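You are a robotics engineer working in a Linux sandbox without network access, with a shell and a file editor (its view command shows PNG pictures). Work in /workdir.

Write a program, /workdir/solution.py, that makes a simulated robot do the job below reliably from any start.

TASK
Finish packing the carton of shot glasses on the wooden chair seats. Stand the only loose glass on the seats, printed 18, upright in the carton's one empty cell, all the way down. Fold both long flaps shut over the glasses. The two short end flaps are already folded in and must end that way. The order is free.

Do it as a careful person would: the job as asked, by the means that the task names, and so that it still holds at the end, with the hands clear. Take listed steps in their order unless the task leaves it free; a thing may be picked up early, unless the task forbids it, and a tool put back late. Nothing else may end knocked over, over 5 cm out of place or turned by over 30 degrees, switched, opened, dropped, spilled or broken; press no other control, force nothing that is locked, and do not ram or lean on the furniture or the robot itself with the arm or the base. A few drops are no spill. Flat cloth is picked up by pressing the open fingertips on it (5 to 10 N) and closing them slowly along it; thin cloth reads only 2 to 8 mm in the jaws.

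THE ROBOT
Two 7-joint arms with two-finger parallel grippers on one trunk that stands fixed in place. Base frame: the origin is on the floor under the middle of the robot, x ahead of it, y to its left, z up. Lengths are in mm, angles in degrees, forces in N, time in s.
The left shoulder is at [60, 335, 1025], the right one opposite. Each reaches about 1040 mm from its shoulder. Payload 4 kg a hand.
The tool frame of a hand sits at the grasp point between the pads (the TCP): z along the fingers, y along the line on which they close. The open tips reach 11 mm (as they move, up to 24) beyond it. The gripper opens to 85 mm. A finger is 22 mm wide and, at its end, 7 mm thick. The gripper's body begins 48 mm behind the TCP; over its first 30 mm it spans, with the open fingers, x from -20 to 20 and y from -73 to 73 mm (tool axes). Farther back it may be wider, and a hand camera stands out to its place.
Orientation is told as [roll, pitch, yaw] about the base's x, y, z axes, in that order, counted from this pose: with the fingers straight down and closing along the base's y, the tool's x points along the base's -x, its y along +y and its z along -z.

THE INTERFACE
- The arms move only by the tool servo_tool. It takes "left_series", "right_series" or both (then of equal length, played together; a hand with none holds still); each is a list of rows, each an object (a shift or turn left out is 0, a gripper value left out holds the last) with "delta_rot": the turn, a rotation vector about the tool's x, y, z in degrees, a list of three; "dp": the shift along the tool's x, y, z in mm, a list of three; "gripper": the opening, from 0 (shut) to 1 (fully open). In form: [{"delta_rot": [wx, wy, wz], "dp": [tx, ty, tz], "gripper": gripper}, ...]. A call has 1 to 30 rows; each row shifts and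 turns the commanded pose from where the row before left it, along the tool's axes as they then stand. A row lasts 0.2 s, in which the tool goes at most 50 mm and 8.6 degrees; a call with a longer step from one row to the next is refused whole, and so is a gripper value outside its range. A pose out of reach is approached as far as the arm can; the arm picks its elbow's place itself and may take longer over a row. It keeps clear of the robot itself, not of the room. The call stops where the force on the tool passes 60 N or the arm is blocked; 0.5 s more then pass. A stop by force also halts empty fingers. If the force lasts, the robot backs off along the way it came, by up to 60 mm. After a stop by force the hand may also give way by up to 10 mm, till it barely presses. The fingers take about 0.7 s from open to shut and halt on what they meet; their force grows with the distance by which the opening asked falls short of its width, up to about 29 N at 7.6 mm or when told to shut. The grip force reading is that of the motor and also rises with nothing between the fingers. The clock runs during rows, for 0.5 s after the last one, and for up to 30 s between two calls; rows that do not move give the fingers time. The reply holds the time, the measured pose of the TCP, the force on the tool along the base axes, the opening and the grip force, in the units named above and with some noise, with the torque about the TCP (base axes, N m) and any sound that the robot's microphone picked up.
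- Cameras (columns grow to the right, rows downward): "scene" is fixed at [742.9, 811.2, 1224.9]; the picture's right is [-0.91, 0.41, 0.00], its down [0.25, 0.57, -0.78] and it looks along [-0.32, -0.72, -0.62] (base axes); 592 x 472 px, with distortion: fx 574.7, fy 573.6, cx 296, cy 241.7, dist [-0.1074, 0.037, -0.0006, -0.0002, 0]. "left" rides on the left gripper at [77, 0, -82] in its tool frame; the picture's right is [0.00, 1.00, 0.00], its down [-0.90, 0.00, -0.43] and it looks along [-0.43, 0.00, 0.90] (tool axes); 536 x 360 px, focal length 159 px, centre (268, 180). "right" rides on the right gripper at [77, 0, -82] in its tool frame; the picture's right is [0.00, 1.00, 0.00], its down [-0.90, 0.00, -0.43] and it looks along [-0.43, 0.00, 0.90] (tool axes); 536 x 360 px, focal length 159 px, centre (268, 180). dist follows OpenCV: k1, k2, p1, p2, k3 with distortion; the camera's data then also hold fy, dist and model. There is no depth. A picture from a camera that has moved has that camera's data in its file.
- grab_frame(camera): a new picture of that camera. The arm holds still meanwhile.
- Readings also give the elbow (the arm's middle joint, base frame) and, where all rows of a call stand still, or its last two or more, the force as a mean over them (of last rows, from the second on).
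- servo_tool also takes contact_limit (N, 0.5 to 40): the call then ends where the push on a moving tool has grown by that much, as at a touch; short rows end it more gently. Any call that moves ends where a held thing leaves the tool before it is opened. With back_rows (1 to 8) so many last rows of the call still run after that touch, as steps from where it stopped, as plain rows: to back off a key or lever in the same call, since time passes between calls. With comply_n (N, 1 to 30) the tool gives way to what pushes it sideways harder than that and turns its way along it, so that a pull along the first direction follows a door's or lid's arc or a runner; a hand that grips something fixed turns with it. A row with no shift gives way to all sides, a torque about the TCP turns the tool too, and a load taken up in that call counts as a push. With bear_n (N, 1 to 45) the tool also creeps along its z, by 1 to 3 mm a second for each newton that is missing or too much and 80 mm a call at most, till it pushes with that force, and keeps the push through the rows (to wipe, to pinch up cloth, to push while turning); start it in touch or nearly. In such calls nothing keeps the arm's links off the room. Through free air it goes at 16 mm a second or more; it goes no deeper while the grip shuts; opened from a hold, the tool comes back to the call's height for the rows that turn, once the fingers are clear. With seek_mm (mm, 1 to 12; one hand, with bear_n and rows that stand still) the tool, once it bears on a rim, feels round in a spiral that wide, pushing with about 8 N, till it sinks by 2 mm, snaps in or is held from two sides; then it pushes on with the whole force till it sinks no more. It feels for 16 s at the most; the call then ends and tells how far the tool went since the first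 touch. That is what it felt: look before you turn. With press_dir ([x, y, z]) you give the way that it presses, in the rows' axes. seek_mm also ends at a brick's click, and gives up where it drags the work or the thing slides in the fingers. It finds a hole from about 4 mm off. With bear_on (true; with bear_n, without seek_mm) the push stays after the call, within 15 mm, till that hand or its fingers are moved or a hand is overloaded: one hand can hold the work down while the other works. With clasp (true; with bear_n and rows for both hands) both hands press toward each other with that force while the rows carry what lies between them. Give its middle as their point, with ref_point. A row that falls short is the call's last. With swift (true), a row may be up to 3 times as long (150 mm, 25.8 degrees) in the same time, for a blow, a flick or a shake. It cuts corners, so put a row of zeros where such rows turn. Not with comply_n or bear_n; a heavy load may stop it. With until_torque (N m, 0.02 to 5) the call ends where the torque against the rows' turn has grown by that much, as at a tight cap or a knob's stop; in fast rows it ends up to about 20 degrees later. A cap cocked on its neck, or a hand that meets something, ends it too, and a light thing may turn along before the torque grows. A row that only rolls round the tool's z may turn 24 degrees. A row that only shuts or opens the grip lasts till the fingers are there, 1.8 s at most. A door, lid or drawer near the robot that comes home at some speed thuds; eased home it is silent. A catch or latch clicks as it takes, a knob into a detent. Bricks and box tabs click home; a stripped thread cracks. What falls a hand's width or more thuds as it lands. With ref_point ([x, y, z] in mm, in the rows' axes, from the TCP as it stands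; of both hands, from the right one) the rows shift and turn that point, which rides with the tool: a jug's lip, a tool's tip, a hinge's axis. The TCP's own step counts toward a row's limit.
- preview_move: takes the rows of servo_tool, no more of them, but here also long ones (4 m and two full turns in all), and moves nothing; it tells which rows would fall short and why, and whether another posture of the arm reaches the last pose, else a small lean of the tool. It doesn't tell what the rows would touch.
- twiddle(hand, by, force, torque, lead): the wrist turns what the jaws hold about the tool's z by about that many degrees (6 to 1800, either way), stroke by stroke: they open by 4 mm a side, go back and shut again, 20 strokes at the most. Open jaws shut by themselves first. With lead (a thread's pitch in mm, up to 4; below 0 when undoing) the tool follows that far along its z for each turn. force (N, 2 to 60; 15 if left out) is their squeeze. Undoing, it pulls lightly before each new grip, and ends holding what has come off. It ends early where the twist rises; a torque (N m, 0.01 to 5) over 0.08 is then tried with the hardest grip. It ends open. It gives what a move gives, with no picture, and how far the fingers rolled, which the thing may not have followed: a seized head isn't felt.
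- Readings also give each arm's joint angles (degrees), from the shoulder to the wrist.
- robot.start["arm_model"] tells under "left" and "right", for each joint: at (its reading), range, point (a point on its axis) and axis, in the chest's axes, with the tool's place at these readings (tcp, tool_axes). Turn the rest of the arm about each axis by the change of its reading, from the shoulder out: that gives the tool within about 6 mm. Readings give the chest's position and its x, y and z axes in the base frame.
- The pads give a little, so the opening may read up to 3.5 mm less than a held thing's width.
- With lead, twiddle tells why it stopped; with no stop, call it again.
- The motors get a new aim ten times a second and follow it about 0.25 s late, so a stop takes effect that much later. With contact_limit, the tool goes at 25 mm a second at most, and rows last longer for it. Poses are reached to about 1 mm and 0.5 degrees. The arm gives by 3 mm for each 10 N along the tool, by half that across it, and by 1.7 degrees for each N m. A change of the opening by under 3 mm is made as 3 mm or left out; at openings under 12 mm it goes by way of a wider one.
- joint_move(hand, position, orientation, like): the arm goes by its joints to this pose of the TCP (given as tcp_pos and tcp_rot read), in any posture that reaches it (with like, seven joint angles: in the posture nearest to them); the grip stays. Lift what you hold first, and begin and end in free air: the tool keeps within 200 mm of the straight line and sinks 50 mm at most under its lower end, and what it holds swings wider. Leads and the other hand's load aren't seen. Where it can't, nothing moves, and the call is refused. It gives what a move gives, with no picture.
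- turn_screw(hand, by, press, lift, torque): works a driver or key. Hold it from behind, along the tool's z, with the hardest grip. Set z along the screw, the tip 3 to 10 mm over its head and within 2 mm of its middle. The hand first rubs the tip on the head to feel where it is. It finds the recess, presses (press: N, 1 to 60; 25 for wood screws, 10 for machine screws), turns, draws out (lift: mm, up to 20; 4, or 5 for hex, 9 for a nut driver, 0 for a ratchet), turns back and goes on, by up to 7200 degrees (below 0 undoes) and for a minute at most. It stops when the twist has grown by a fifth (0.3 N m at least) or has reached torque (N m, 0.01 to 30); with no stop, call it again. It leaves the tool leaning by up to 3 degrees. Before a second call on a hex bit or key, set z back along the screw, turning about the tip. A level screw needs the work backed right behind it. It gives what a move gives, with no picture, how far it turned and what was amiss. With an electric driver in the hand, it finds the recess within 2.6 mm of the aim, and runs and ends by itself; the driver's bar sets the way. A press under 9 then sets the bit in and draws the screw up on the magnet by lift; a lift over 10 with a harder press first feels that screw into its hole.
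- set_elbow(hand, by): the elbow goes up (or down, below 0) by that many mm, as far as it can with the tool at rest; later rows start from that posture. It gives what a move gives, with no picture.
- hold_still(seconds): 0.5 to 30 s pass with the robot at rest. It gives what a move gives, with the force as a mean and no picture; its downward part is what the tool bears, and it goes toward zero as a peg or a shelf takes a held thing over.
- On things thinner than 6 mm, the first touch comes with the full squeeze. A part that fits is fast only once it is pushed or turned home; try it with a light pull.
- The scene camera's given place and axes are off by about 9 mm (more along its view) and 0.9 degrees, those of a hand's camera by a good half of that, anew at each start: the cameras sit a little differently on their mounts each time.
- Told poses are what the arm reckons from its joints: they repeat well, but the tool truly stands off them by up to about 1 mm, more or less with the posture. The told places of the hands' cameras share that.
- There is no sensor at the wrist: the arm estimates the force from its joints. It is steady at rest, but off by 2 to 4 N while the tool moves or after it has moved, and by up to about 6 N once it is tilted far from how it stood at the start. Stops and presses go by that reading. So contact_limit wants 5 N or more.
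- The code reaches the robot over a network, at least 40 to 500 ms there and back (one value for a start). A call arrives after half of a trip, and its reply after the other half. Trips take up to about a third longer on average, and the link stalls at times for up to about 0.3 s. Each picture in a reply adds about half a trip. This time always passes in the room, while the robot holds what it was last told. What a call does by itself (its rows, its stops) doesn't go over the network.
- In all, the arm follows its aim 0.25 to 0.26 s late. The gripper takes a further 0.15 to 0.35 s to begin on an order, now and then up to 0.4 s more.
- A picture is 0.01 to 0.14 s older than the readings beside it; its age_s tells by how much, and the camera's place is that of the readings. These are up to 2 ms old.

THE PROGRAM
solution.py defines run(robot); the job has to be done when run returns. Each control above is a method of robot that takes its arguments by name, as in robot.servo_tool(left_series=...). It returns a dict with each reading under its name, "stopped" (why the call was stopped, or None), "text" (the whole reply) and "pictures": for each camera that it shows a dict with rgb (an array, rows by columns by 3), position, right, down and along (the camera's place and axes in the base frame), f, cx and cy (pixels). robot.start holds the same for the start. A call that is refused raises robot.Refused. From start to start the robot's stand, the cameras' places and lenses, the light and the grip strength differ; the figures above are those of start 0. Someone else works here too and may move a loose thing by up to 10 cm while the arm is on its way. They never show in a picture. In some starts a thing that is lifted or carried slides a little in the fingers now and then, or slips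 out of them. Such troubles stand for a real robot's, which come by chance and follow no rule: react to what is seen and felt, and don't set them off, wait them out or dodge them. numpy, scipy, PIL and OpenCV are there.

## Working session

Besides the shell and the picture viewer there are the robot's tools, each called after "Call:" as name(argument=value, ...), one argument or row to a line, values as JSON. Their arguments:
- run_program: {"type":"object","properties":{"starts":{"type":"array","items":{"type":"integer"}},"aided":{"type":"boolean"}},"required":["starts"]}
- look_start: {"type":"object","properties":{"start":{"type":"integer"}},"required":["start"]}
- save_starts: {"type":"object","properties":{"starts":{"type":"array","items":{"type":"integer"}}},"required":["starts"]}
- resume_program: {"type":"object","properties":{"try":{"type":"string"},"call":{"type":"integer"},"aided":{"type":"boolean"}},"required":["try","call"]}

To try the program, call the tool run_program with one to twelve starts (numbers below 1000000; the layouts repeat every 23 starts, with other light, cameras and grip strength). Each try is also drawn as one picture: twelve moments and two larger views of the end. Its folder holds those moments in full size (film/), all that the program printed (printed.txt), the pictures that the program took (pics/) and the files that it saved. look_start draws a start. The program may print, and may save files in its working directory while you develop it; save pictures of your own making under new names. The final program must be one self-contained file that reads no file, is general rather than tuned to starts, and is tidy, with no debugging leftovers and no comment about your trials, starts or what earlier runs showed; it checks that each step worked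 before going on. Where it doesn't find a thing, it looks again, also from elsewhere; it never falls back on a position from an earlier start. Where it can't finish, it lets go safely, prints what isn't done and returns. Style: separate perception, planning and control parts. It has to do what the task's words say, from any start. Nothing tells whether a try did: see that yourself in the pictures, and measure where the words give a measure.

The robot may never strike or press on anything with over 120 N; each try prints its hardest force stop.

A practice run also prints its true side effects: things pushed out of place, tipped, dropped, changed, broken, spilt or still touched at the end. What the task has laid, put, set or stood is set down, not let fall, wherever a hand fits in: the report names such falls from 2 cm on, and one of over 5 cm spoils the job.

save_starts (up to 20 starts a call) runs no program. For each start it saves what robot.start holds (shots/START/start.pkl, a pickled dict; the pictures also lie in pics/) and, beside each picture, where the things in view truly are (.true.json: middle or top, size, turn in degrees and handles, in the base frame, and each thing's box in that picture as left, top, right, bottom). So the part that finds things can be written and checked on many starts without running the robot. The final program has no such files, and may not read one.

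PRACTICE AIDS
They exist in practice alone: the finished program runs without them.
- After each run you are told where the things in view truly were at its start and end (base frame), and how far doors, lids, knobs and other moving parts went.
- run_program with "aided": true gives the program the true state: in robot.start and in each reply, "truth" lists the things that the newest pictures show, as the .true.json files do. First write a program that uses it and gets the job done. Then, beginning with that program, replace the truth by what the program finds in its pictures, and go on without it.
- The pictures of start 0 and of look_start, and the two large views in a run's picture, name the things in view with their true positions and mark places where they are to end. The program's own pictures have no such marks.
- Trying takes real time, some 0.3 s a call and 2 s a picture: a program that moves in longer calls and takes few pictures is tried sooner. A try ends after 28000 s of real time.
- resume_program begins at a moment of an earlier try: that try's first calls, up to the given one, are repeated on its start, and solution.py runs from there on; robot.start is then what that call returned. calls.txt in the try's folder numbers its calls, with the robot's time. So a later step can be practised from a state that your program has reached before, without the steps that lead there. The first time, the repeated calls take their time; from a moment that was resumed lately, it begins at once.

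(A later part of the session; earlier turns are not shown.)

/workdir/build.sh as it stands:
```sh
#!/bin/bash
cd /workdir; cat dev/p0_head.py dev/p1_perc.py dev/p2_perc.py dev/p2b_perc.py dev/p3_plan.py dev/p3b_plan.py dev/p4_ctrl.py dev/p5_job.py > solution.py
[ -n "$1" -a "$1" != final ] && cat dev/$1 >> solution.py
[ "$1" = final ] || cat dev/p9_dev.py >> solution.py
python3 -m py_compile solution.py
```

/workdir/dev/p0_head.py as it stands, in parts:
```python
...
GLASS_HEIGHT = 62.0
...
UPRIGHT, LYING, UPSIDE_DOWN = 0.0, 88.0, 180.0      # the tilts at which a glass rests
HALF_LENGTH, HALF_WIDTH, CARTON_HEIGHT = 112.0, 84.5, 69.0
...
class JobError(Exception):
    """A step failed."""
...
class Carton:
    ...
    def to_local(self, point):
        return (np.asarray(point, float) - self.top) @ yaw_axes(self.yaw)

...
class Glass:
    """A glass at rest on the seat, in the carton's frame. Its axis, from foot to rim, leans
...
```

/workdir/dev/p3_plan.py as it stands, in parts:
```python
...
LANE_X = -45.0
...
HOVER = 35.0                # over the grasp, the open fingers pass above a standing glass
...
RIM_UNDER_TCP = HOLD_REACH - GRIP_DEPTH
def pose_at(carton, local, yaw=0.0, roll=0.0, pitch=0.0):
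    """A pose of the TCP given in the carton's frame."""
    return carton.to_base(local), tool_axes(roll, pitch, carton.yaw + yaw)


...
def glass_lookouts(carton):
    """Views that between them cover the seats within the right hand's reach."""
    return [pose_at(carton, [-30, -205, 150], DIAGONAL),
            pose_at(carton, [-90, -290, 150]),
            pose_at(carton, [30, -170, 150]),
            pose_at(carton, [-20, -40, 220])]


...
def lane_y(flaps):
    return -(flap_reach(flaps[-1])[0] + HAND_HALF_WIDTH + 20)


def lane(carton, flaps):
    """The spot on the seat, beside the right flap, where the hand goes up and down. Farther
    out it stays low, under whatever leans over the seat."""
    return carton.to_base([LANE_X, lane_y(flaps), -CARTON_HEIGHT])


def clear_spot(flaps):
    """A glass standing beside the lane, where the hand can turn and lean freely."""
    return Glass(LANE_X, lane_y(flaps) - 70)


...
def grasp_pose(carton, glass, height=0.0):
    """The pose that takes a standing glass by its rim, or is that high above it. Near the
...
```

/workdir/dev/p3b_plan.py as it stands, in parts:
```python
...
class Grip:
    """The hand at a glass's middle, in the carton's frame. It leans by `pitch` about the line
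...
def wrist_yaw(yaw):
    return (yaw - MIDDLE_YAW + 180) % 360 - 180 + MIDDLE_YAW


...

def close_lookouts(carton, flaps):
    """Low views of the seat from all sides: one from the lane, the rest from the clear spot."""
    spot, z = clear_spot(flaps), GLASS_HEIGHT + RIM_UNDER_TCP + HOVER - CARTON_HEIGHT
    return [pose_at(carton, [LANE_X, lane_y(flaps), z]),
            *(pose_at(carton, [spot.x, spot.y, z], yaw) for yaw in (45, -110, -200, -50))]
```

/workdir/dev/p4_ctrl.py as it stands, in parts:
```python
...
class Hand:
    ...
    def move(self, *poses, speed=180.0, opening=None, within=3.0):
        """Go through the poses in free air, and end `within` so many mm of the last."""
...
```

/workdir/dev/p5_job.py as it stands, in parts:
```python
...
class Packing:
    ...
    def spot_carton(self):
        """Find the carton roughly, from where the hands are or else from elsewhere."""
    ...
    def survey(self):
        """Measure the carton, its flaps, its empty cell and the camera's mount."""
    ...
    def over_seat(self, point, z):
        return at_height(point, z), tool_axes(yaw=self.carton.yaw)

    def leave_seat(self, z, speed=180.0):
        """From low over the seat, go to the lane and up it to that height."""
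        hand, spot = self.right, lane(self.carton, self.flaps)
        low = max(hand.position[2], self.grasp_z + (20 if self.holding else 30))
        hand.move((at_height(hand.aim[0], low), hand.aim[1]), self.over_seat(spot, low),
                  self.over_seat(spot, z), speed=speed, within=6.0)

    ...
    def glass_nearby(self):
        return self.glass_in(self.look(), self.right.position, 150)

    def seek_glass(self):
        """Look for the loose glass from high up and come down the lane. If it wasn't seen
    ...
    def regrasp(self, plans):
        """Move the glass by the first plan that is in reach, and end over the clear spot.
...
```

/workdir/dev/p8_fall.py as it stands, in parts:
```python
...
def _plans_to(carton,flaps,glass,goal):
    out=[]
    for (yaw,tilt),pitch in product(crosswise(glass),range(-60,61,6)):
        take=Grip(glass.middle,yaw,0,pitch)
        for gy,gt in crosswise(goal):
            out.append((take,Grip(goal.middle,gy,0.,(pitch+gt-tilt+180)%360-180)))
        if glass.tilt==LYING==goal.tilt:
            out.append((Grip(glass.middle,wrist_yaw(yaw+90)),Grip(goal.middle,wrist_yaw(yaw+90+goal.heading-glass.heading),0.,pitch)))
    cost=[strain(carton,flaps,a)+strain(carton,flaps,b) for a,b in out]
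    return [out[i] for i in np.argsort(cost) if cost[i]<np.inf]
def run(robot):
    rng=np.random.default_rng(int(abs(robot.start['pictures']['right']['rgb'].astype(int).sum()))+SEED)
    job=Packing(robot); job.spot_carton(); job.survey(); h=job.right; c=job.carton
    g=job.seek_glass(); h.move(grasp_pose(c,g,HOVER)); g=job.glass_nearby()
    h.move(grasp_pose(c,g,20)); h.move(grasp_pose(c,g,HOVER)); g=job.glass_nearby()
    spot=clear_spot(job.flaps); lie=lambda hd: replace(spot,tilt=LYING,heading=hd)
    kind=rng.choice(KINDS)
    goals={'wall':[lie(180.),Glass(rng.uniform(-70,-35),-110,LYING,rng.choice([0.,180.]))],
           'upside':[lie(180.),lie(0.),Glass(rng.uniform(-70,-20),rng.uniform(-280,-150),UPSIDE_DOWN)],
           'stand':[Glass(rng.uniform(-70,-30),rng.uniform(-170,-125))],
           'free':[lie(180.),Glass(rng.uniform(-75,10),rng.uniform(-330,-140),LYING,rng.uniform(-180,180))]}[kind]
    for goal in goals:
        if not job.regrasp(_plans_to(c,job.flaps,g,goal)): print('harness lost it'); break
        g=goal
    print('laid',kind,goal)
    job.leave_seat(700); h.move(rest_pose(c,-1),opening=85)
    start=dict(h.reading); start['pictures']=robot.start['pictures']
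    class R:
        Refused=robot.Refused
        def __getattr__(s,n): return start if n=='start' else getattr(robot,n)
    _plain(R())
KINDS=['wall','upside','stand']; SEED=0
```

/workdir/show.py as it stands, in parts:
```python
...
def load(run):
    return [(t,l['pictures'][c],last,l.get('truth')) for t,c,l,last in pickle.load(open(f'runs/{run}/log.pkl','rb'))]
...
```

View /workdir/v/crops.png

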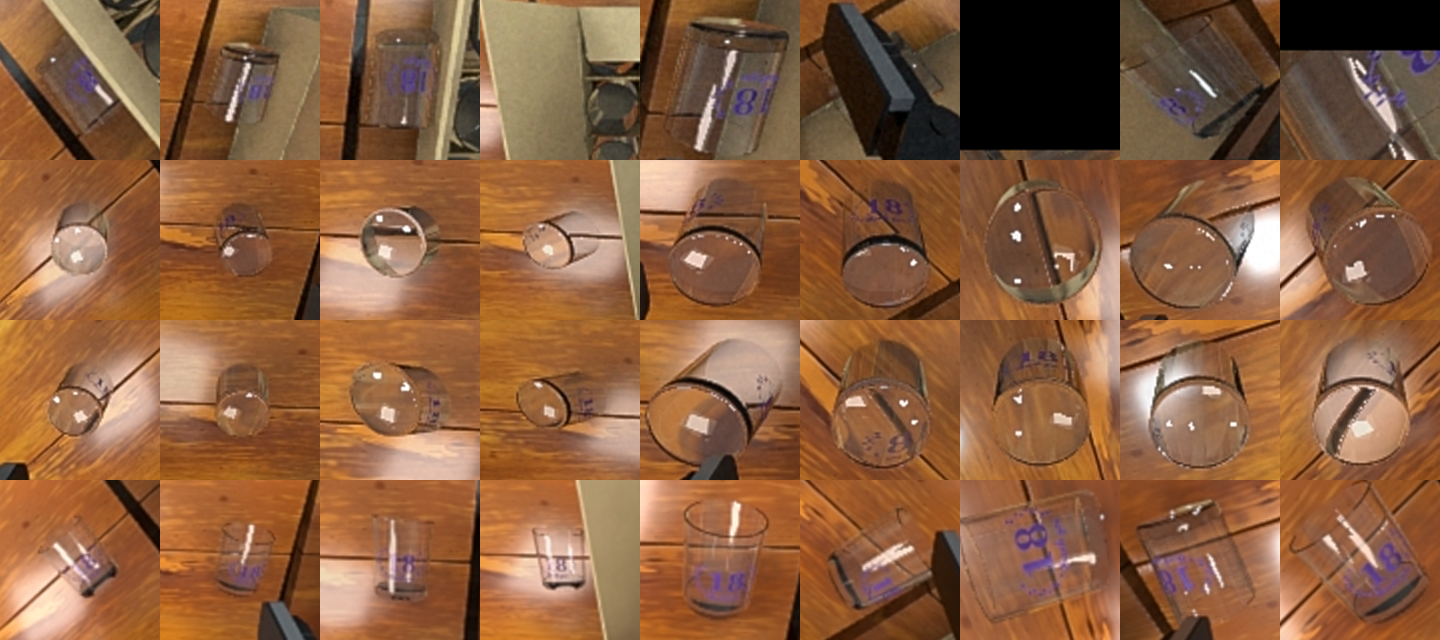

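```bash
cd /workdir && python3 - <<'E'
s=open('dev/p3b_plan.py').read()
a=s.index('def close_lookouts')
s=s[:a]+'''def close_lookouts(carton, flaps):
    """Low views of the seat from all sides, from the lane and from the clear spot."""
    near, far = lane_y(flaps), clear_spot(flaps).y
    z = GLASS_HEIGHT + RIM_UNDER_TCP + HOVER - CARTON_HEIGHT
    return [pose_at(carton, [LANE_X, y, z], yaw)
            for y, yaw in ((near, 0), (far, 40), (far, -110), (far, -200), (near, -180), (far, -50))]

'''
open('dev/p3b_plan.py','w').write(s)
s=open('dev/p8_fall.py').read()
a=s.index('def run(robot)')
open('dev/p8_lay.py','w').write(s[:a]+'''def run(robot):
    rng=np.random.default_rng(int(abs(robot.start['pictures']['right']['rgb'].astype(int).sum())))
    job=Packing(robot); job.spot_carton(); job.survey(); h=job.right; c=job.carton
    g=job.seek_glass(); h.move(grasp_pose(c,g,HOVER)); g=job.glass_nearby()
    h.move(grasp_pose(c,g,20)); h.move(grasp_pose(c,g,HOVER)); g=job.glass_nearby()
    spot=clear_spot(job.flaps); lie=lambda hd: replace(spot,tilt=LYING,heading=hd); cases=[]
    def wall():
        hd=rng.choice([0,180])+rng.choice([0,rng.uniform(-90,90)])
        return Glass(rng.uniform(-80,-25),-(88+31*abs(np.sin(np.radians(hd)))+22*abs(np.cos(np.radians(hd)))),LYING,hd)
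    ups=lambda: Glass(rng.uniform(-70,-20),rng.uniform(-300,-140),UPSIDE_DOWN)
    def go(make):
        nonlocal g
        for _ in range(30):
            goal=make(); P=[p for p in _plans_to(c,job.flaps,g,goal) if -305<p[1].yaw<35]
            if P: break
        if not job.regrasp(P): raise JobError('lost')
        g=goal
    def shoot():
        nonlocal g
        job.leave_seat(c.top[2]+150); pics=[]; T=[]
        def at(q):
            h.move(q,within=15); r=robot.grab_frame(camera='right'); pics.append(r['pictures']['right'])
            T.extend(t for t in r['truth'] if t['name']=='glass' and c.to_local(t['centre'])[1]<-100)
        for q in glass_lookouts(c): at(q)
        h.move(job.over_seat(lane(c,job.flaps),c.top[2]+150))
        for q in close_lookouts(c,job.flaps): at(q)
        cases.append(dict(pics=pics,truth=T[0],heading=g.heading,top=c.top,yaw=c.yaw,mount=job.mount))
        p=c.to_local(T[0]['centre']); print(round(g.x),round(g.y),g.tilt,round(g.heading),np.round(p),T[0]['tilt']); g=replace(g,x=p[0],y=p[1])
    try:
        go(lambda:lie(180.))
        for _ in range(3): go(wall); shoot(); go(lambda:lie(0.))
        go(ups); shoot(); go(ups); shoot()
    except JobError as e: print('ERR',e)
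    pickle.dump(cases,open('lay2.pkl','wb'))
''')
E
./build.sh p8_lay.py
```

```text
(no output)
```

Call:
run_program(
  starts=[13,14,15,18],
  aided=true,
)

```text
start 13: the program ran to its end; ended at 228 s after 134 calls; force stops 0; side effects: none; picture: runs/025_start13/film.png
truly, at the start (base frame, mm): glass middle [490.0, -200.0, 413.0], turned 180.0 degrees; carton B second row middle cell top [513.0, 120.0, 385.0], turned 180.0 degrees; carton b wide flap middle [540.0, 18.0, 499.0], turned to 112.0 degrees (shut 0.0, open 170.0); carton b narrow flap middle [540.0, 216.0, 483.0], turned to 112.0 degrees (shut 0.0, open 170.0); ring light head middle [652.0, -335.0, 813.0], turned to 0.0 degrees (shut -55.0, open 8.0); glass middle [513.0, 175.0, 416.0], turned 37.0 degrees; glass middle [568.0, 175.0, 416.0], turned -109.0 degrees; carton b near dust flap middle [449.0, 120.0, 450.0], turned to -0.0 degrees (shut 0.0, open 125.0); carton b far dust flap middle [631.0, 120.0, 450.0], turned to -0.0 degrees (shut 0.0, open 125.0); right wooden chair middle [660.0, -239.0, 495.0], turned 178.0 degrees; smallest bag pack middle [733.0, 325.0, 438.0]; glass middle [458.0, 175.0, 416.0], turned 120.0 degrees; glass middle [623.0, 175.0, 416.0], turned 33.0 degrees; short bag pack middle [720.0, 320.0, 422.0], turned -94.0 degrees; left wooden chair middle [678.0, 184.0, 495.0], turned 178.0 degrees; divider middle [540.0, 120.0, 413.0], turned 180.0 degrees
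truly, at the end (base frame, mm): glass middle [473.0, 9.0, 406.0], turned -91.0 degrees; carton B second row middle cell top [513.0, 120.0, 385.0], turned 180.0 degrees; carton b wide flap middle [540.0, 18.0, 499.0], turned to 112.0 degrees (shut 0.0, open 170.0); carton b narrow flap middle [540.0, 216.0, 483.0], turned to 112.0 degrees (shut 0.0, open 170.0); ring light power button middle [634.0, -322.0, 406.0], slid to -0.0 (shut 0.0, open 2.0); right wooden chair middle [660.0, -239.0, 495.0], turned 178.0 degrees; glass middle [513.0, 65.0, 416.0], turned -173.0 degrees; glass middle [458.0, 65.0, 416.0], turned -18.0 degrees; ring light middle [678.0, -309.0, 556.0], turned 180.0 degrees; glass middle [568.0, 65.0, 416.0], turned -115.0 degrees; glass middle [623.0, 65.0, 416.0], turned -33.0 degrees; carton b near dust flap middle [449.0, 120.0, 450.0], turned to -0.0 degrees (shut 0.0, open 125.0); glass middle [458.0, 120.0, 416.0], turned -144.0 degrees; divider middle [540.0, 120.0, 413.0], turned 180.0 degrees; carton middle [540.0, 120.0, 416.0], turned 180.0 degrees; glass middle [568.0, 120.0, 416.0], turned -118.0 degrees
truly, parts that move: carton b wide flap turns from 0 (shut) to 170 (open) degrees: 112 at the start, 112 to 112 on the way, 112 at the end; carton b narrow flap turns from 0 (shut) to 170 (open) degrees: 112 at the start, 112 to 112 on the way, 112 at the end; ring light head turns from -55 (shut) to 8 (open) degrees: 0 at the start, 0 to 0.1 on the way, 0.1 at the end; carton b near dust flap turns from 0 (shut) to 125 (open) degrees: -0 at the start, -0 to -0 on the way, -0 at the end; carton b far dust flap turns from 0 (shut) to 125 (open) degrees: -0 at the start, -0 to -0 on the way, -0 at the end; ring light power button slides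 from 0 (shut) to 2 (open) mm: -0 at the start, -0 to -0 on the way, -0 at the end
-67 -110 88.0 0 [ -66. -112.  -45.] 88
ERR the glass lies where the hand has no room

start 14: the program ran to its end; ended at 153 s after 103 calls; force stops 0; side effects: none; picture: runs/025_start14/film.png
truly, at the start (base frame, mm): glass middle [440.0, -200.0, 413.0], turned 180.0 degrees; carton B second row middle cell top [463.0, 120.0, 385.0], turned 180.0 degrees; carton b wide flap middle [490.0, 18.0, 499.0], turned to 112.0 degrees (shut 0.0, open 170.0); carton b narrow flap middle [490.0, 216.0, 483.0], turned to 112.0 degrees (shut 0.0, open 170.0); ring light head middle [602.0, -335.0, 813.0], turned to 0.0 degrees (shut -55.0, open 8.0); right wooden chair middle [610.0, -239.0, 495.0], turned 178.0 degrees; carton b near dust flap middle [399.0, 120.0, 450.0], turned to -0.0 degrees (shut 0.0, open 125.0); ring light middle [628.0, -309.0, 556.0], turned 180.0 degrees; glass middle [463.0, 175.0, 416.0], turned 37.0 degrees; glass middle [408.0, 175.0, 416.0], turned 120.0 degrees; glass middle [518.0, 175.0, 416.0], turned -109.0 degrees; carton b far dust flap middle [581.0, 120.0, 450.0], turned to -0.0 degrees (shut 0.0, open 125.0); glass middle [573.0, 175.0, 416.0], turned 33.0 degrees; divider middle [490.0, 120.0, 413.0], turned 180.0 degrees; glass middle [408.0, 120.0, 416.0], turned -144.0 degrees; smallest bag pack middle [683.0, 325.0, 438.0]
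truly, at the end (base frame, mm): glass middle [425.0, 7.0, 406.0], turned 82.0 degrees; carton B second row middle cell top [463.0, 120.0, 385.0], turned 180.0 degrees; carton b wide flap middle [490.0, 18.0, 499.0], turned to 112.0 degrees (shut 0.0, open 170.0); carton b narrow flap middle [490.0, 216.0, 483.0], turned to 112.0 degrees (shut 0.0, open 170.0); ring light power button middle [584.0, -322.0, 406.0], slid to -0.0 (shut 0.0, open 2.0); right wooden chair middle [610.0, -239.0, 495.0], turned 178.0 degrees; glass middle [463.0, 65.0, 416.0], turned -173.0 degrees; glass middle [408.0, 65.0, 416.0], turned -18.0 degrees; ring light middle [628.0, -309.0, 556.0], turned 180.0 degrees; glass middle [518.0, 65.0, 416.0], turned -115.0 degrees; glass middle [573.0, 65.0, 416.0], turned -33.0 degrees; carton b near dust flap middle [399.0, 120.0, 450.0], turned to -0.0 degrees (shut 0.0, open 125.0); glass middle [408.0, 120.0, 416.0], turned -144.0 degrees; divider middle [490.0, 120.0, 413.0], turned 180.0 degrees; carton middle [490.0, 120.0, 416.0], turned 180.0 degrees; glass middle [518.0, 120.0, 416.0], turned -118.0 degrees
truly, parts that move: carton b wide flap turns from 0 (shut) to 170 (open) degrees: 112 at the start, 112 to 112 on the way, 112 at the end; carton b narrow flap turns from 0 (shut) to 170 (open) degrees: 112 at the start, 112 to 112 on the way, 112 at the end; ring light head turns from -55 (shut) to 8 (open) degrees: 0 at the start, 0 to 0 on the way, 0 at the end; carton b near dust flap turns from 0 (shut) to 125 (open) degrees: -0 at the start, -0 to -0 on the way, -0 at the end; carton b far dust flap turns from 0 (shut) to 125 (open) degrees: -0 at the start, -0 to -0 on the way, -0 at the end; ring light power button slides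 from 0 (shut) to 2 (open) mm: -0 at the start, -0 to -0 on the way, -0 at the end
The glass slipped out.
ERR lost

start 15: the program ran to its end; ended at 219 s after 136 calls; force stops 0; side effects: none; picture: runs/025_start15/film.png
truly, at the start (base frame, mm): glass middle [490.0, -200.0, 413.0], turned 180.0 degrees; carton B second row middle cell top [513.0, 120.0, 385.0], turned 180.0 degrees; carton b wide flap middle [540.0, 18.0, 499.0], turned to 112.0 degrees (shut 0.0, open 170.0); carton b narrow flap middle [540.0, 216.0, 483.0], turned to 112.0 degrees (shut 0.0, open 170.0); ring light head middle [652.0, -335.0, 813.0], turned to 0.0 degrees (shut -55.0, open 8.0); right wooden chair middle [660.0, -239.0, 495.0], turned 178.0 degrees; ring light middle [678.0, -309.0, 556.0], turned 180.0 degrees; ring light power button middle [634.0, -322.0, 406.0], slid to -0.0 (shut 0.0, open 2.0); carton b near dust flap middle [449.0, 120.0, 450.0], turned to -0.0 degrees (shut 0.0, open 125.0); glass middle [458.0, 175.0, 416.0], turned 120.0 degrees; glass middle [513.0, 175.0, 416.0], turned 37.0 degrees; glass middle [568.0, 175.0, 416.0], turned -109.0 degrees; glass middle [458.0, 120.0, 416.0], turned -144.0 degrees; carton b far dust flap middle [631.0, 120.0, 450.0], turned to -0.0 degrees (shut 0.0, open 125.0); divider middle [540.0, 120.0, 413.0], turned 180.0 degrees; glass middle [568.0, 65.0, 416.0], turned -115.0 degrees
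truly, at the end (base frame, mm): glass middle [492.0, 9.0, 406.0], turned -94.0 degrees; carton B second row middle cell top [513.0, 120.0, 385.0], turned 180.0 degrees; carton b wide flap middle [540.0, 18.0, 499.0], turned to 112.0 degrees (shut 0.0, open 170.0); carton b narrow flap middle [540.0, 216.0, 483.0], turned to 112.0 degrees (shut 0.0, open 170.0); ring light power button middle [634.0, -322.0, 406.0], slid to -0.0 (shut 0.0, open 2.0); right wooden chair middle [660.0, -239.0, 495.0], turned 178.0 degrees; glass middle [513.0, 65.0, 416.0], turned -173.0 degrees; glass middle [458.0, 65.0, 416.0], turned -18.0 degrees; ring light middle [678.0, -309.0, 556.0], turned 180.0 degrees; glass middle [568.0, 65.0, 416.0], turned -115.0 degrees; glass middle [623.0, 65.0, 416.0], turned -33.0 degrees; carton b near dust flap middle [449.0, 120.0, 450.0], turned to -0.0 degrees (shut 0.0, open 125.0); divider middle [540.0, 120.0, 413.0], turned 180.0 degrees; glass middle [458.0, 120.0, 416.0], turned -144.0 degrees; carton middle [540.0, 120.0, 416.0], turned 180.0 degrees; glass middle [568.0, 120.0, 416.0], turned -118.0 degrees
truly, parts that move: carton b wide flap turns from 0 (shut) to 170 (open) degrees: 112 at the start, 112 to 112 on the way, 112 at the end; carton b narrow flap turns from 0 (shut) to 170 (open) degrees: 112 at the start, 112 to 112 on the way, 112 at the end; ring light head turns from -55 (shut) to 8 (open) degrees: 0 at the start, 0 to 0.1 on the way, 0.1 at the end; ring light power button slides from 0 (shut) to 2 (open) mm: -0 at the start, -0 to -0 on the way, -0 at the end; carton b near dust flap turns from 0 (shut) to 125 (open) degrees: -0 at the start, -0 to -0 on the way, -0 at the end; carton b far dust flap turns from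 0 (shut) to 125 (open) degrees: -0 at the start, -0 to -0 on the way, -0 at the end
-50 -110 88.0 0 [ -48. -110.  -45.] 88
ERR the glass lies where the hand has no room

start 18: the program ran to its end; ended at 223 s after 132 calls; force stops 0; side effects: none; picture: runs/025_start18/film.png
truly, at the start (base frame, mm): glass middle [490.0, -200.0, 413.0], turned 180.0 degrees; carton B second row middle cell top [513.0, 120.0, 385.0], turned 180.0 degrees; carton b wide flap middle [540.0, 18.0, 499.0], turned to 112.0 degrees (shut 0.0, open 170.0); carton b narrow flap middle [540.0, 216.0, 483.0], turned to 112.0 degrees (shut 0.0, open 170.0); ring light head middle [652.0, -335.0, 813.0], turned to 0.0 degrees (shut -55.0, open 8.0); smallest bag pack middle [733.0, 325.0, 438.0]; short bag pack middle [720.0, 320.0, 422.0], turned -94.0 degrees; medium bag pack middle [710.0, 317.0, 406.0], turned -88.0 degrees; glass middle [568.0, 175.0, 416.0], turned -109.0 degrees; glass middle [513.0, 175.0, 416.0], turned 37.0 degrees; glass middle [623.0, 175.0, 416.0], turned 33.0 degrees; carton b far dust flap middle [631.0, 120.0, 450.0], turned to -0.0 degrees (shut 0.0, open 125.0); long bag pack middle [706.0, 315.0, 390.0], turned -92.0 degrees; left wooden chair middle [678.0, 184.0, 495.0], turned 178.0 degrees; glass middle [458.0, 175.0, 416.0], turned 120.0 degrees; carton b near dust flap middle [449.0, 120.0, 450.0], turned to -0.0 degrees (shut 0.0, open 125.0)
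truly, at the end (base frame, mm): glass middle [474.0, 12.0, 406.0], turned 51.0 degrees; carton b wide flap middle [540.0, 18.0, 499.0], turned to 112.0 degrees (shut 0.0, open 170.0); carton b narrow flap middle [540.0, 216.0, 483.0], turned to 112.0 degrees (shut 0.0, open 170.0); ring light power button middle [634.0, -322.0, 406.0], slid to -0.0 (shut 0.0, open 2.0); right wooden chair middle [660.0, -239.0, 495.0], turned 178.0 degrees; glass middle [512.0, 66.0, 416.0], turned -173.0 degrees; glass middle [457.0, 66.0, 416.0], turned -18.0 degrees; ring light middle [678.0, -309.0, 556.0], turned 180.0 degrees; glass middle [567.0, 66.0, 416.0], turned -115.0 degrees; glass middle [622.0, 65.0, 416.0], turned -34.0 degrees; carton b near dust flap middle [449.0, 121.0, 450.0], turned to -0.0 degrees (shut 0.0, open 125.0); glass middle [458.0, 121.0, 416.0], turned -144.0 degrees; divider middle [540.0, 121.0, 413.0], turned 180.0 degrees; carton middle [540.0, 121.0, 416.0], turned 180.0 degrees; glass middle [568.0, 121.0, 416.0], turned -118.0 degrees; carton b far dust flap middle [631.0, 120.0, 450.0], turned to -0.0 degrees (shut 0.0, open 125.0)
truly, parts that move: carton b wide flap turns from 0 (shut) to 170 (open) degrees: 112 at the start, 112 to 112 on the way, 112 at the end; carton b narrow flap turns from 0 (shut) to 170 (open) degrees: 112 at the start, 112 to 112 on the way, 112 at the end; ring light head turns from -55 (shut) to 8 (open) degrees: 0 at the start, 0 to 0 on the way, 0 at the end; carton b far dust flap turns from 0 (shut) to 125 (open) degrees: -0 at the start, -0 to -0 on the way, -0 at the end; carton b near dust flap turns from 0 (shut) to 125 (open) degrees: -0 at the start, -0 to -0 on the way, -0 at the end; ring light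 power button slides from 0 (shut) to 2 (open) mm: -0 at the start, -0 to -0 on the way, -0 at the end
-65 -110 88.0 180 [ -66. -108.  -46.] 88
ERR the glass lies where the hand has no room
```

```bash
cd /workdir && grep -n -E "(feel_down|set_opening)<|left the" runs/025_start14/trace.txt | cut -c1-175; echo; grep -h -E "(feel_down|set_opening)<" runs/025_start1[358]/trace.txt | cut -c1-150 | awk 'NR%8>4||NR%8==0'; python3 - <<'E'
import pickle
log=pickle.load(open(f'/workdir/runs/025_start14/log.pkl','rb'))
for i,(k,tag,r) in enumerate(log):
    g=[(g['centre'],g['tilt']) for g in r.get('truth',[]) if g['name']=='glass' and g['centre'][1]<30]
    if 76<i<95 and k=='servo_tool': print(i+1,tag[:12],r['right_tcp_pos'],r['right_tcp_rot'],r['right_opening'],g)
E
```

```text
45:36 feel_down<regrasp<w<go 50.6 r [435.9, -194.9, 421.8] [0.0, 42.2, 134.9] F [4.6, 2.9, 0.2] o 85.3 0.0  []
46:37 set_opening<regrasp<w<go 52.0 r [435.8, -195.0, 421.9] [-0.1, 42.3, 134.9] F [4.9, 3.0, 0.8] o 47.6 22.6  []
67:58 feel_down<regrasp<w<go 84.9 r [435.4, -167.3, 412.8] [-0.2, -46.0, 0.0] F [0.9, 0.5, 1.9] o 47.6 23.2 stopped in row 27 (right hand): the force on the tool changed by as
68:59 set_opening<regrasp<w<go 86.3 r [435.4, -167.3, 412.8] [-0.2, -46.0, 0.0] F [1.2, 0.1, 1.0] o 85.3 0.1  []
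88:78 feel_down<regrasp<w<go 113.5 r [444.3, -162.6, 418.2] [-0.1, 0.1, 89.9] F [3.3, -0.7, 0.5] o 85.3 0.1  []
89:79 set_opening<regrasp<w<go 115.3 r [444.6, -162.6, 418.7] [-0.2, 0.1, 89.8] F [2.8, -0.6, 1.3] o 61.5 22.9  []
98:88 swing<regrasp<w<go 130.1 r [451.7, -14.5, 470.7] [0.1, -36.0, 90.0] F [2.4, -1.6, -1.5] o 25.2 0.0 stopped in row 3 (right hand): the held thing left the tool; the comma
99:89 set_opening<swing<regrasp<w<go 131.6 r [452.0, -14.5, 470.9] [0.0, -36.0, 90.0] F [2.5, -1.4, -1.5] o 85.3 0.1  []
101:91 set_opening<regrasp<w<go 134.2 r [451.7, -14.5, 470.7] [0.1, -36.0, 89.9] F [2.2, -2.8, 0.5] o 85.3 0.0  []

78 feel_down<regrasp<w<go 123.7 r [493.9, -161.2, 417.9] [0.1, 0.1, -90.2] F [0.2, 1.1, 2.5] o 85.2 0.1  []
79 set_opening<regrasp<w<go 125.8 r [494.0, -161.3, 418.3] [0.1, 0.1, -90.3] F [0.1, 1.1, 2.8] o 61.5 45.2  []
96 feel_down<regrasp<w<go 161.0 r [472.8, 1.1, 416.0] [-0.3, -35.8, 90.1] F [2.6, 0.2, -0.2] o 61.5 44.9 stopped in row 27 (right hand): the force on 
97 set_opening<regrasp<w<go 162.5 r [472.2, 0.2, 416.0] [-0.2, -35.8, 90.1] F [3.0, 0.1, -0.6] o 85.2 0.0  []
60 feel_down<regrasp<w<go 98.6 r [486.6, -165.7, 416.7] [0.3, -46.1, -0.1] F [-0.1, 1.3, -1.2] o 47.6 24.8 stopped in row 4 (right hand): the force on
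61 set_opening<regrasp<w<go 100.1 r [486.8, -165.5, 416.8] [0.3, -46.1, -0.1] F [-0.2, 1.2, -0.7] o 85.0 0.1  []
80 feel_down<regrasp<w<go 123.6 r [495.6, -163.0, 417.4] [-0.2, 0.0, -89.9] F [-1.0, -0.2, 2.1] o 85.0 0.0  []
81 set_opening<regrasp<w<go 125.6 r [495.2, -163.1, 418.5] [0.2, 0.1, -89.9] F [-0.4, -0.4, 3.5] o 61.6 24.9  []
58 feel_down<regrasp<w<go 99.7 r [485.3, -164.8, 412.1] [-0.2, -46.0, 0.2] F [-0.3, 0.3, 0.7] o 48.1 34.5 stopped in row 28 (right hand): the force on
59 set_opening<regrasp<w<go 101.3 r [485.3, -165.8, 412.3] [-0.2, -46.0, 0.2] F [-0.1, 0.2, 0.3] o 84.8 0.0  []
78 feel_down<regrasp<w<go 134.2 r [495.1, -161.3, 419.5] [0.0, 0.1, 90.2] F [0.1, 0.1, 0.1] o 84.8 0.1  []
79 set_opening<regrasp<w<go 135.7 r [496.0, -160.9, 420.5] [-0.2, 0.0, 90.2] F [2.1, 0.4, 2.0] o 61.6 34.8  []
78 feel_down<re [444.3, -162.6, 418.2] [-0.1, 0.1, 89.9] 85.3 [([445.0, -167.0, 406.0], 88)]
79 set_opening< [444.6, -162.6, 418.7] [-0.2, 0.1, 89.8] 61.5 [([444.0, -167.0, 406.0], 88)]
80 swing<regras [445.0, -179.2, 472.5] [-0.2, 0.1, 89.9] 61.5 [([444.0, -183.0, 460.0], 88)]
82 swing<regras [445.0, -179.6, 477.4] [0.3, -0.2, 89.8] 61.5 [([444.0, -184.0, 465.0], 88)]
84 swing<regras [446.8, -124.3, 476.5] [0.2, -12.0, 89.9] 61.5 [([446.0, -126.0, 463.0], 88)]
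86 swing<regras [449.7, -69.7, 474.1] [-0.1, -23.9, 90.2] 61.5 [([449.0, -69.0, 461.0], 88)]
88 swing<regras [451.7, -14.5, 470.7] [0.1, -36.0, 90.0] 25.2 [([425.0, 7.0, 406.0], 88)]
89 set_opening< [452.0, -14.5, 470.9] [0.0, -36.0, 90.0] 85.3 [([425.0, 7.0, 406.0], 88)]
91 set_opening< [451.7, -14.5, 470.7] [0.1, -36.0, 89.9] 85.3 [([425.0, 7.0, 406.0], 88)]
92 swing<regras [449.0, -69.0, 473.7] [-0.2, -23.9, 89.9] 85.3 [([425.0, 7.0, 406.0], 88)]
94 swing<regras [447.0, -124.8, 476.5] [0.1, -12.0, 89.8] 85.3 [([425.0, 7.0, 406.0], 88)]
```

```bash
cd /workdir && python3 - <<'E'
for f in('dev/p8_fall.py','dev/p8_lay.py'):
    s=open(f).read()
    s=s.replace("""    cost=[strain""","""            out.append((Grip(glass.middle,wrist_yaw(yaw+90),0.,pitch),Grip(goal.middle,wrist_yaw(yaw+90+goal.heading-glass.heading))))
    cost=[strain""")
    s=s.replace("hd=rng.choice([0,180])+rng.choice([0,rng.uniform(-90,90)])","hd=rng.choice([0,180])+(rng.uniform(-90,90) if cases else 0)")
    open(f,'w').write(s)
E
./build.sh p8_lay.py
```

```text
(no output)
```

Call:
run_program(
  starts=[4,9,12,19],
  aided=true,
)

```text
start 4: the program ran to its end; ended at 229 s after 138 calls; force stops 0; side effects: cabinet door3 is still touched; ring head is still touched; picture: runs/026_start4/film.png
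truly, at the start (base frame, mm): glass middle [440.0, -200.0, 413.0], turned 180.0 degrees; carton B second row middle cell top [463.0, 120.0, 385.0], turned 180.0 degrees; carton b wide flap middle [490.0, 18.0, 499.0], turned to 112.0 degrees (shut 0.0, open 170.0); carton b narrow flap middle [490.0, 216.0, 483.0], turned to 112.0 degrees (shut 0.0, open 170.0); ring light head middle [602.0, -335.0, 813.0], turned to 0.0 degrees (shut -55.0, open 8.0); smallest bag pack middle [683.0, 325.0, 438.0]; short bag pack middle [670.0, 320.0, 422.0], turned -94.0 degrees; medium bag pack middle [660.0, 317.0, 406.0], turned -88.0 degrees; long bag pack middle [656.0, 315.0, 390.0], turned -92.0 degrees; right wooden chair middle [610.0, -239.0, 495.0], turned 178.0 degrees; left wooden chair middle [628.0, 184.0, 495.0], turned 178.0 degrees; ring light middle [628.0, -309.0, 556.0], turned 180.0 degrees; glass middle [518.0, 175.0, 416.0], turned -109.0 degrees; glass middle [573.0, 175.0, 416.0], turned 33.0 degrees; glass middle [463.0, 175.0, 416.0], turned 37.0 degrees; carton b far dust flap middle [581.0, 120.0, 450.0], turned to -0.0 degrees (shut 0.0, open 125.0)
truly, at the end (base frame, mm): glass middle [435.0, 6.0, 406.0], turned 82.0 degrees; carton B second row middle cell top [463.0, 120.0, 385.0], turned 180.0 degrees; carton b wide flap middle [490.0, 18.0, 499.0], turned to 112.0 degrees (shut 0.0, open 170.0); carton b narrow flap middle [490.0, 216.0, 483.0], turned to 112.0 degrees (shut 0.0, open 170.0); ring light power button middle [582.0, -326.0, 407.0], slid to -0.0 (shut 0.0, open 2.0); right wooden chair middle [610.0, -239.0, 495.0], turned 178.0 degrees; glass middle [463.0, 65.0, 416.0], turned -173.0 degrees; glass middle [408.0,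 65.0, 416.0], turned -18.0 degrees; glass middle [518.0, 65.0, 416.0], turned -115.0 degrees; ring light middle [627.0, -311.0, 557.0], turned -178.0 degrees; glass middle [573.0, 65.0, 416.0], turned -33.0 degrees; carton b near dust flap middle [399.0, 120.0, 450.0], turned to -0.0 degrees (shut 0.0, open 125.0); divider middle [490.0, 120.0, 413.0], turned 180.0 degrees; glass middle [408.0, 120.0, 416.0], turned -144.0 degrees; carton middle [490.0, 120.0, 416.0], turned 180.0 degrees; glass middle [518.0, 120.0, 416.0], turned -118.0 degrees
truly, parts that move: carton b wide flap turns from 0 (shut) to 170 (open) degrees: 112 at the start, 112 to 112 on the way, 112 at the end; carton b narrow flap turns from 0 (shut) to 170 (open) degrees: 112 at the start, 112 to 112 on the way, 112 at the end; ring light head turns from -55 (shut) to 8 (open) degrees: 0 at the start, 0 to 0 on the way, 0 at the end; carton b far dust flap turns from 0 (shut) to 125 (open) degrees: -0 at the start, -0 to -0 on the way, -0 at the end; carton b near dust flap turns from 0 (shut) to 125 (open) degrees: -0 at the start, -0 to -0 on the way, -0 at the end; ring light power button slides from 0 (shut) to 2 (open) mm: -0 at the start, -0 to -0 on the way, -0 at the end
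-54 -110 88.0 180 [ -55. -114.  -45.] 88
ERR stopped in row 12 (right hand): the arm was blocked; the commanded pose is now the measured one

start 9: the program ran to its end; ended at 815 s after 523 calls; force stops 0; side effects: none; picture: runs/026_start9/film.png
truly, at the start (base frame, mm): glass middle [490.0, -250.0, 413.0], turned 180.0 degrees; carton B second row middle cell top [513.0, 70.0, 385.0], turned 180.0 degrees; carton b wide flap middle [540.0, -32.0, 499.0], turned to 112.0 degrees (shut 0.0, open 170.0); carton b narrow flap middle [540.0, 166.0, 483.0], turned to 112.0 degrees (shut 0.0, open 170.0); ring light head middle [652.0, -385.0, 813.0], turned to 0.0 degrees (shut -55.0, open 8.0); glass middle [513.0, 15.0, 416.0], turned -173.0 degrees; glass middle [568.0, 15.0, 416.0], turned -115.0 degrees; glass middle [458.0, 15.0, 416.0], turned -18.0 degrees; carton b near dust flap middle [449.0, 70.0, 450.0], turned to -0.0 degrees (shut 0.0, open 125.0); right wooden chair middle [660.0, -289.0, 495.0], turned 178.0 degrees; glass middle [623.0, 15.0, 416.0], turned -33.0 degrees; carton b far dust flap middle [631.0, 70.0, 450.0], turned to -0.0 degrees (shut 0.0, open 125.0); divider middle [540.0, 70.0, 413.0], turned 180.0 degrees; glass middle [568.0, 70.0, 416.0], turned -118.0 degrees; ring light middle [678.0, -359.0, 556.0], turned 180.0 degrees; glass middle [458.0, 70.0, 416.0], turned -144.0 degrees
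truly, at the end (base frame, mm): glass middle [474.0, -191.0, 413.0], turned 134.0 degrees; carton B second row middle cell top [513.0, 70.0, 385.0], turned 180.0 degrees; carton b wide flap middle [540.0, -32.0, 499.0], turned to 112.1 degrees (shut 0.0, open 170.0); carton b narrow flap middle [540.0, 166.0, 483.0], turned to 112.0 degrees (shut 0.0, open 170.0); ring light power button middle [634.0, -372.0, 406.0], slid to -0.0 (shut 0.0, open 2.0); right wooden chair middle [660.0, -289.0, 495.0], turned 178.0 degrees; glass middle [513.0, 15.0, 416.0], turned -173.0 degrees; glass middle [458.0, 15.0, 416.0], turned -18.0 degrees; glass middle [568.0, 15.0, 416.0], turned -115.0 degrees; ring light middle [678.0, -359.0, 556.0], turned 180.0 degrees; glass middle [623.0, 15.0, 416.0], turned -33.0 degrees; carton b near dust flap middle [449.0, 70.0, 450.0], turned to -0.0 degrees (shut 0.0, open 125.0); glass middle [458.0, 70.0, 416.0], turned -144.0 degrees; divider middle [540.0, 70.0, 413.0], turned 180.0 degrees; carton middle [540.0, 70.0, 416.0], turned 180.0 degrees; glass middle [568.0, 70.0, 416.0], turned -118.0 degrees
truly, parts that move: carton b wide flap turns from 0 (shut) to 170 (open) degrees: 112 at the start, 112 to 112.1 on the way, 112.1 at the end; carton b narrow flap turns from 0 (shut) to 170 (open) degrees: 112 at the start, 112 to 112 on the way, 112 at the end; ring light head turns from -55 (shut) to 8 (open) degrees: 0 at the start, 0 to 0.3 on the way, 0.3 at the end; carton b near dust flap turns from 0 (shut) to 125 (open) degrees: -0 at the start, -0 to -0 on the way, -0 at the end; carton b far dust flap turns from 0 (shut) to 125 (open) degrees: -0 at the start, -0 to -0 on the way, -0 at the end; ring light power button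 slides from 0 (shut) to 2 (open) mm: -0 at the start, -0 to -0 on the way, -0 at the end
-55 -110 88.0 180 [ -55. -115.  -45.] 88
-76 -122 88.0 81 [ -74. -122.  -45.] 88
-48 -115 88.0 -10 [ -48. -119.  -45.] 88
-40 -202 180.0 0 [ -38. -205.  -38.] 180
-66 -259 180.0 0 [ -65. -261.  -38.] 180

start 12: the program ran to its end; ended at 678 s after 430 calls; force stops 0; side effects: glass is still touched; picture: runs/026_start12/film.png
truly, at the start (base frame, mm): glass middle [440.0, -200.0, 413.0], turned 180.0 degrees; carton B second row middle cell top [463.0, 120.0, 385.0], turned 180.0 degrees; carton b wide flap middle [490.0, 18.0, 499.0], turned to 112.0 degrees (shut 0.0, open 170.0); carton b narrow flap middle [490.0, 216.0, 483.0], turned to 112.0 degrees (shut 0.0, open 170.0); ring light head middle [602.0, -335.0, 813.0], turned to 0.0 degrees (shut -55.0, open 8.0); right wooden chair middle [610.0, -239.0, 495.0], turned 178.0 degrees; ring light middle [628.0, -309.0, 556.0], turned 180.0 degrees; glass middle [595.0, 650.0, 781.0], turned -85.0 degrees; glass middle [665.0, 650.0, 781.0], turned -73.0 degrees; ring light power button middle [584.0, -322.0, 406.0], slid to -0.0 (shut 0.0, open 2.0); glass middle [573.0, 65.0, 416.0], turned -33.0 degrees; carton b far dust flap middle [581.0, 120.0, 450.0], turned to -0.0 degrees (shut 0.0, open 125.0); glass middle [518.0, 65.0, 416.0], turned -115.0 degrees; smallest bag pack middle [683.0, 325.0, 438.0]; glass middle [463.0, 65.0, 416.0], turned -173.0 degrees; carton b near dust flap middle [399.0, 120.0, 450.0], turned to -0.0 degrees (shut 0.0, open 125.0)
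truly, at the end (base frame, mm): glass middle [450.0, -69.0, 478.0], turned 137.0 degrees; carton b wide flap middle [490.0, 17.0, 499.0], turned to 112.1 degrees (shut 0.0, open 170.0); carton b narrow flap middle [490.0, 216.0, 483.0], turned to 112.0 degrees (shut 0.0, open 170.0); glass middle [463.0, 65.0, 416.0], turned -173.0 degrees; glass middle [408.0, 65.0, 416.0], turned -18.0 degrees; glass middle [518.0, 65.0, 416.0], turned -115.0 degrees; carton b near dust flap middle [399.0, 120.0, 450.0], turned to -0.0 degrees (shut 0.0, open 125.0); glass middle [573.0, 65.0, 416.0], turned -33.0 degrees; glass middle [408.0, 120.0, 416.0], turned -144.0 degrees; divider middle [490.0, 120.0, 413.0], turned 180.0 degrees; carton middle [490.0, 120.0, 416.0], turned 180.0 degrees; glass middle [518.0, 120.0, 416.0], turned -118.0 degrees; carton b far dust flap middle [581.0, 120.0, 450.0], turned to -0.0 degrees (shut 0.0, open 125.0); glass middle [573.0, 120.0, 416.0], turned 96.0 degrees; glass middle [463.0, 175.0, 416.0], turned 37.0 degrees; glass middle [408.0, 175.0, 416.0], turned 120.0 degrees
truly, parts that move: carton b wide flap turns from 0 (shut) to 170 (open) degrees: 112 at the start, 112 to 112.1 on the way, 112.1 at the end; carton b narrow flap turns from 0 (shut) to 170 (open) degrees: 112 at the start, 112 to 112 on the way, 112 at the end; ring light head turns from -55 (shut) to 8 (open) degrees: 0 at the start, 0 to 0 on the way, 0 at the end; ring light power button slides from 0 (shut) to 2 (open) mm: -0 at the start, -0 to -0 on the way, -0 at the end; carton b far dust flap turns from 0 (shut) to 125 (open) degrees: -0 at the start, -0 to -0 on the way, -0 at the end; carton b near dust flap turns from 0 (shut) to 125 (open) degrees: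 -0 at the start, -0 to -0 on the way, -0 at the end
-51 -110 88.0 180 [ -52. -110.  -46.] 88
-35 -122 88.0 -28 [ -44. -143.  -46.] 89
-72 -119 88.0 90 [ -74. -119.  -47.] 88
ERR stopped in row 2 (right hand): the arm was blocked (upper arm on something outside); the commanded pose is now the measured one

start 19: the program ran to its end; ended at 978 s after 527 calls; force stops 0; side effects: none; picture: runs/026_start19/film.png
truly, at the start (base frame, mm): glass middle [490.0, -200.0, 413.0], turned 180.0 degrees; carton B second row middle cell top [513.0, 120.0, 385.0], turned 180.0 degrees; carton b wide flap middle [540.0, 18.0, 499.0], turned to 112.0 degrees (shut 0.0, open 170.0); carton b narrow flap middle [540.0, 216.0, 483.0], turned to 112.0 degrees (shut 0.0, open 170.0); ring light head middle [652.0, -335.0, 813.0], turned to 0.0 degrees (shut -55.0, open 8.0); right wooden chair middle [660.0, -239.0, 495.0], turned 178.0 degrees; carton b near dust flap middle [449.0, 120.0, 450.0], turned to -0.0 degrees (shut 0.0, open 125.0); glass middle [513.0, 65.0, 416.0], turned -173.0 degrees; glass middle [568.0, 65.0, 416.0], turned -115.0 degrees; glass middle [458.0, 175.0, 416.0], turned 120.0 degrees; glass middle [513.0, 175.0, 416.0], turned 37.0 degrees; glass middle [458.0, 65.0, 416.0], turned -18.0 degrees; ring light middle [678.0, -309.0, 556.0], turned 180.0 degrees; glass middle [623.0, 65.0, 416.0], turned -33.0 degrees; glass middle [568.0, 175.0, 416.0], turned -109.0 degrees; carton b far dust flap middle [631.0, 120.0, 450.0], turned to -0.0 degrees (shut 0.0, open 125.0)
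truly, at the end (base frame, mm): glass middle [499.0, -117.0, 413.0], turned 42.0 degrees; carton B second row middle cell top [513.0, 120.0, 385.0], turned 180.0 degrees; carton b wide flap middle [540.0, 18.0, 499.0], turned to 112.1 degrees (shut 0.0, open 170.0); carton b narrow flap middle [540.0, 216.0, 483.0], turned to 112.0 degrees (shut 0.0, open 170.0); ring light power button middle [634.0, -322.0, 406.0], slid to -0.0 (shut 0.0, open 2.0); right wooden chair middle [660.0, -239.0, 495.0], turned 178.0 degrees; glass middle [513.0, 65.0, 416.0], turned -173.0 degrees; glass middle [458.0, 65.0, 416.0], turned -18.0 degrees; glass middle [568.0, 65.0, 416.0], turned -115.0 degrees; glass middle [623.0, 65.0, 416.0], turned -33.0 degrees; ring light middle [678.0, -309.0, 556.0], turned 180.0 degrees; carton b near dust flap middle [449.0, 120.0, 450.0], turned to -0.0 degrees (shut 0.0, open 125.0); glass middle [458.0, 120.0, 416.0], turned -144.0 degrees; divider middle [540.0, 120.0, 413.0], turned 180.0 degrees; carton middle [540.0, 120.0, 416.0], turned 180.0 degrees; glass middle [568.0, 120.0, 416.0], turned -118.0 degrees
truly, parts that move: carton b wide flap turns from 0 (shut) to 170 (open) degrees: 112 at the start, 112 to 112.1 on the way, 112.1 at the end; carton b narrow flap turns from 0 (shut) to 170 (open) degrees: 112 at the start, 112 to 112 on the way, 112 at the end; ring light head turns from -55 (shut) to 8 (open) degrees: 0 at the start, 0 to 0.4 on the way, 0.4 at the end; carton b near dust flap turns from 0 (shut) to 125 (open) degrees: -0 at the start, -0 to -0 on the way, -0 at the end; carton b far dust flap turns from 0 (shut) to 125 (open) degrees: -0 at the start, -0 to -0 on the way, -0 at the end; ring light power button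 slides from 0 (shut) to 2 (open) mm: -0 at the start, -0 to -0 on the way, -0 at the end
-79 -110 88.0 0 [ -78. -111.  -44.] 88
-55 -114 88.0 -8 [ -55. -110.  -44.] 88
-54 -126 88.0 57 [ -54. -128.  -44.] 88
-53 -189 180.0 0 [ -53. -192.  -37.] 180
-41 -235 180.0 0 [ -41. -237.  -37.] 180
```

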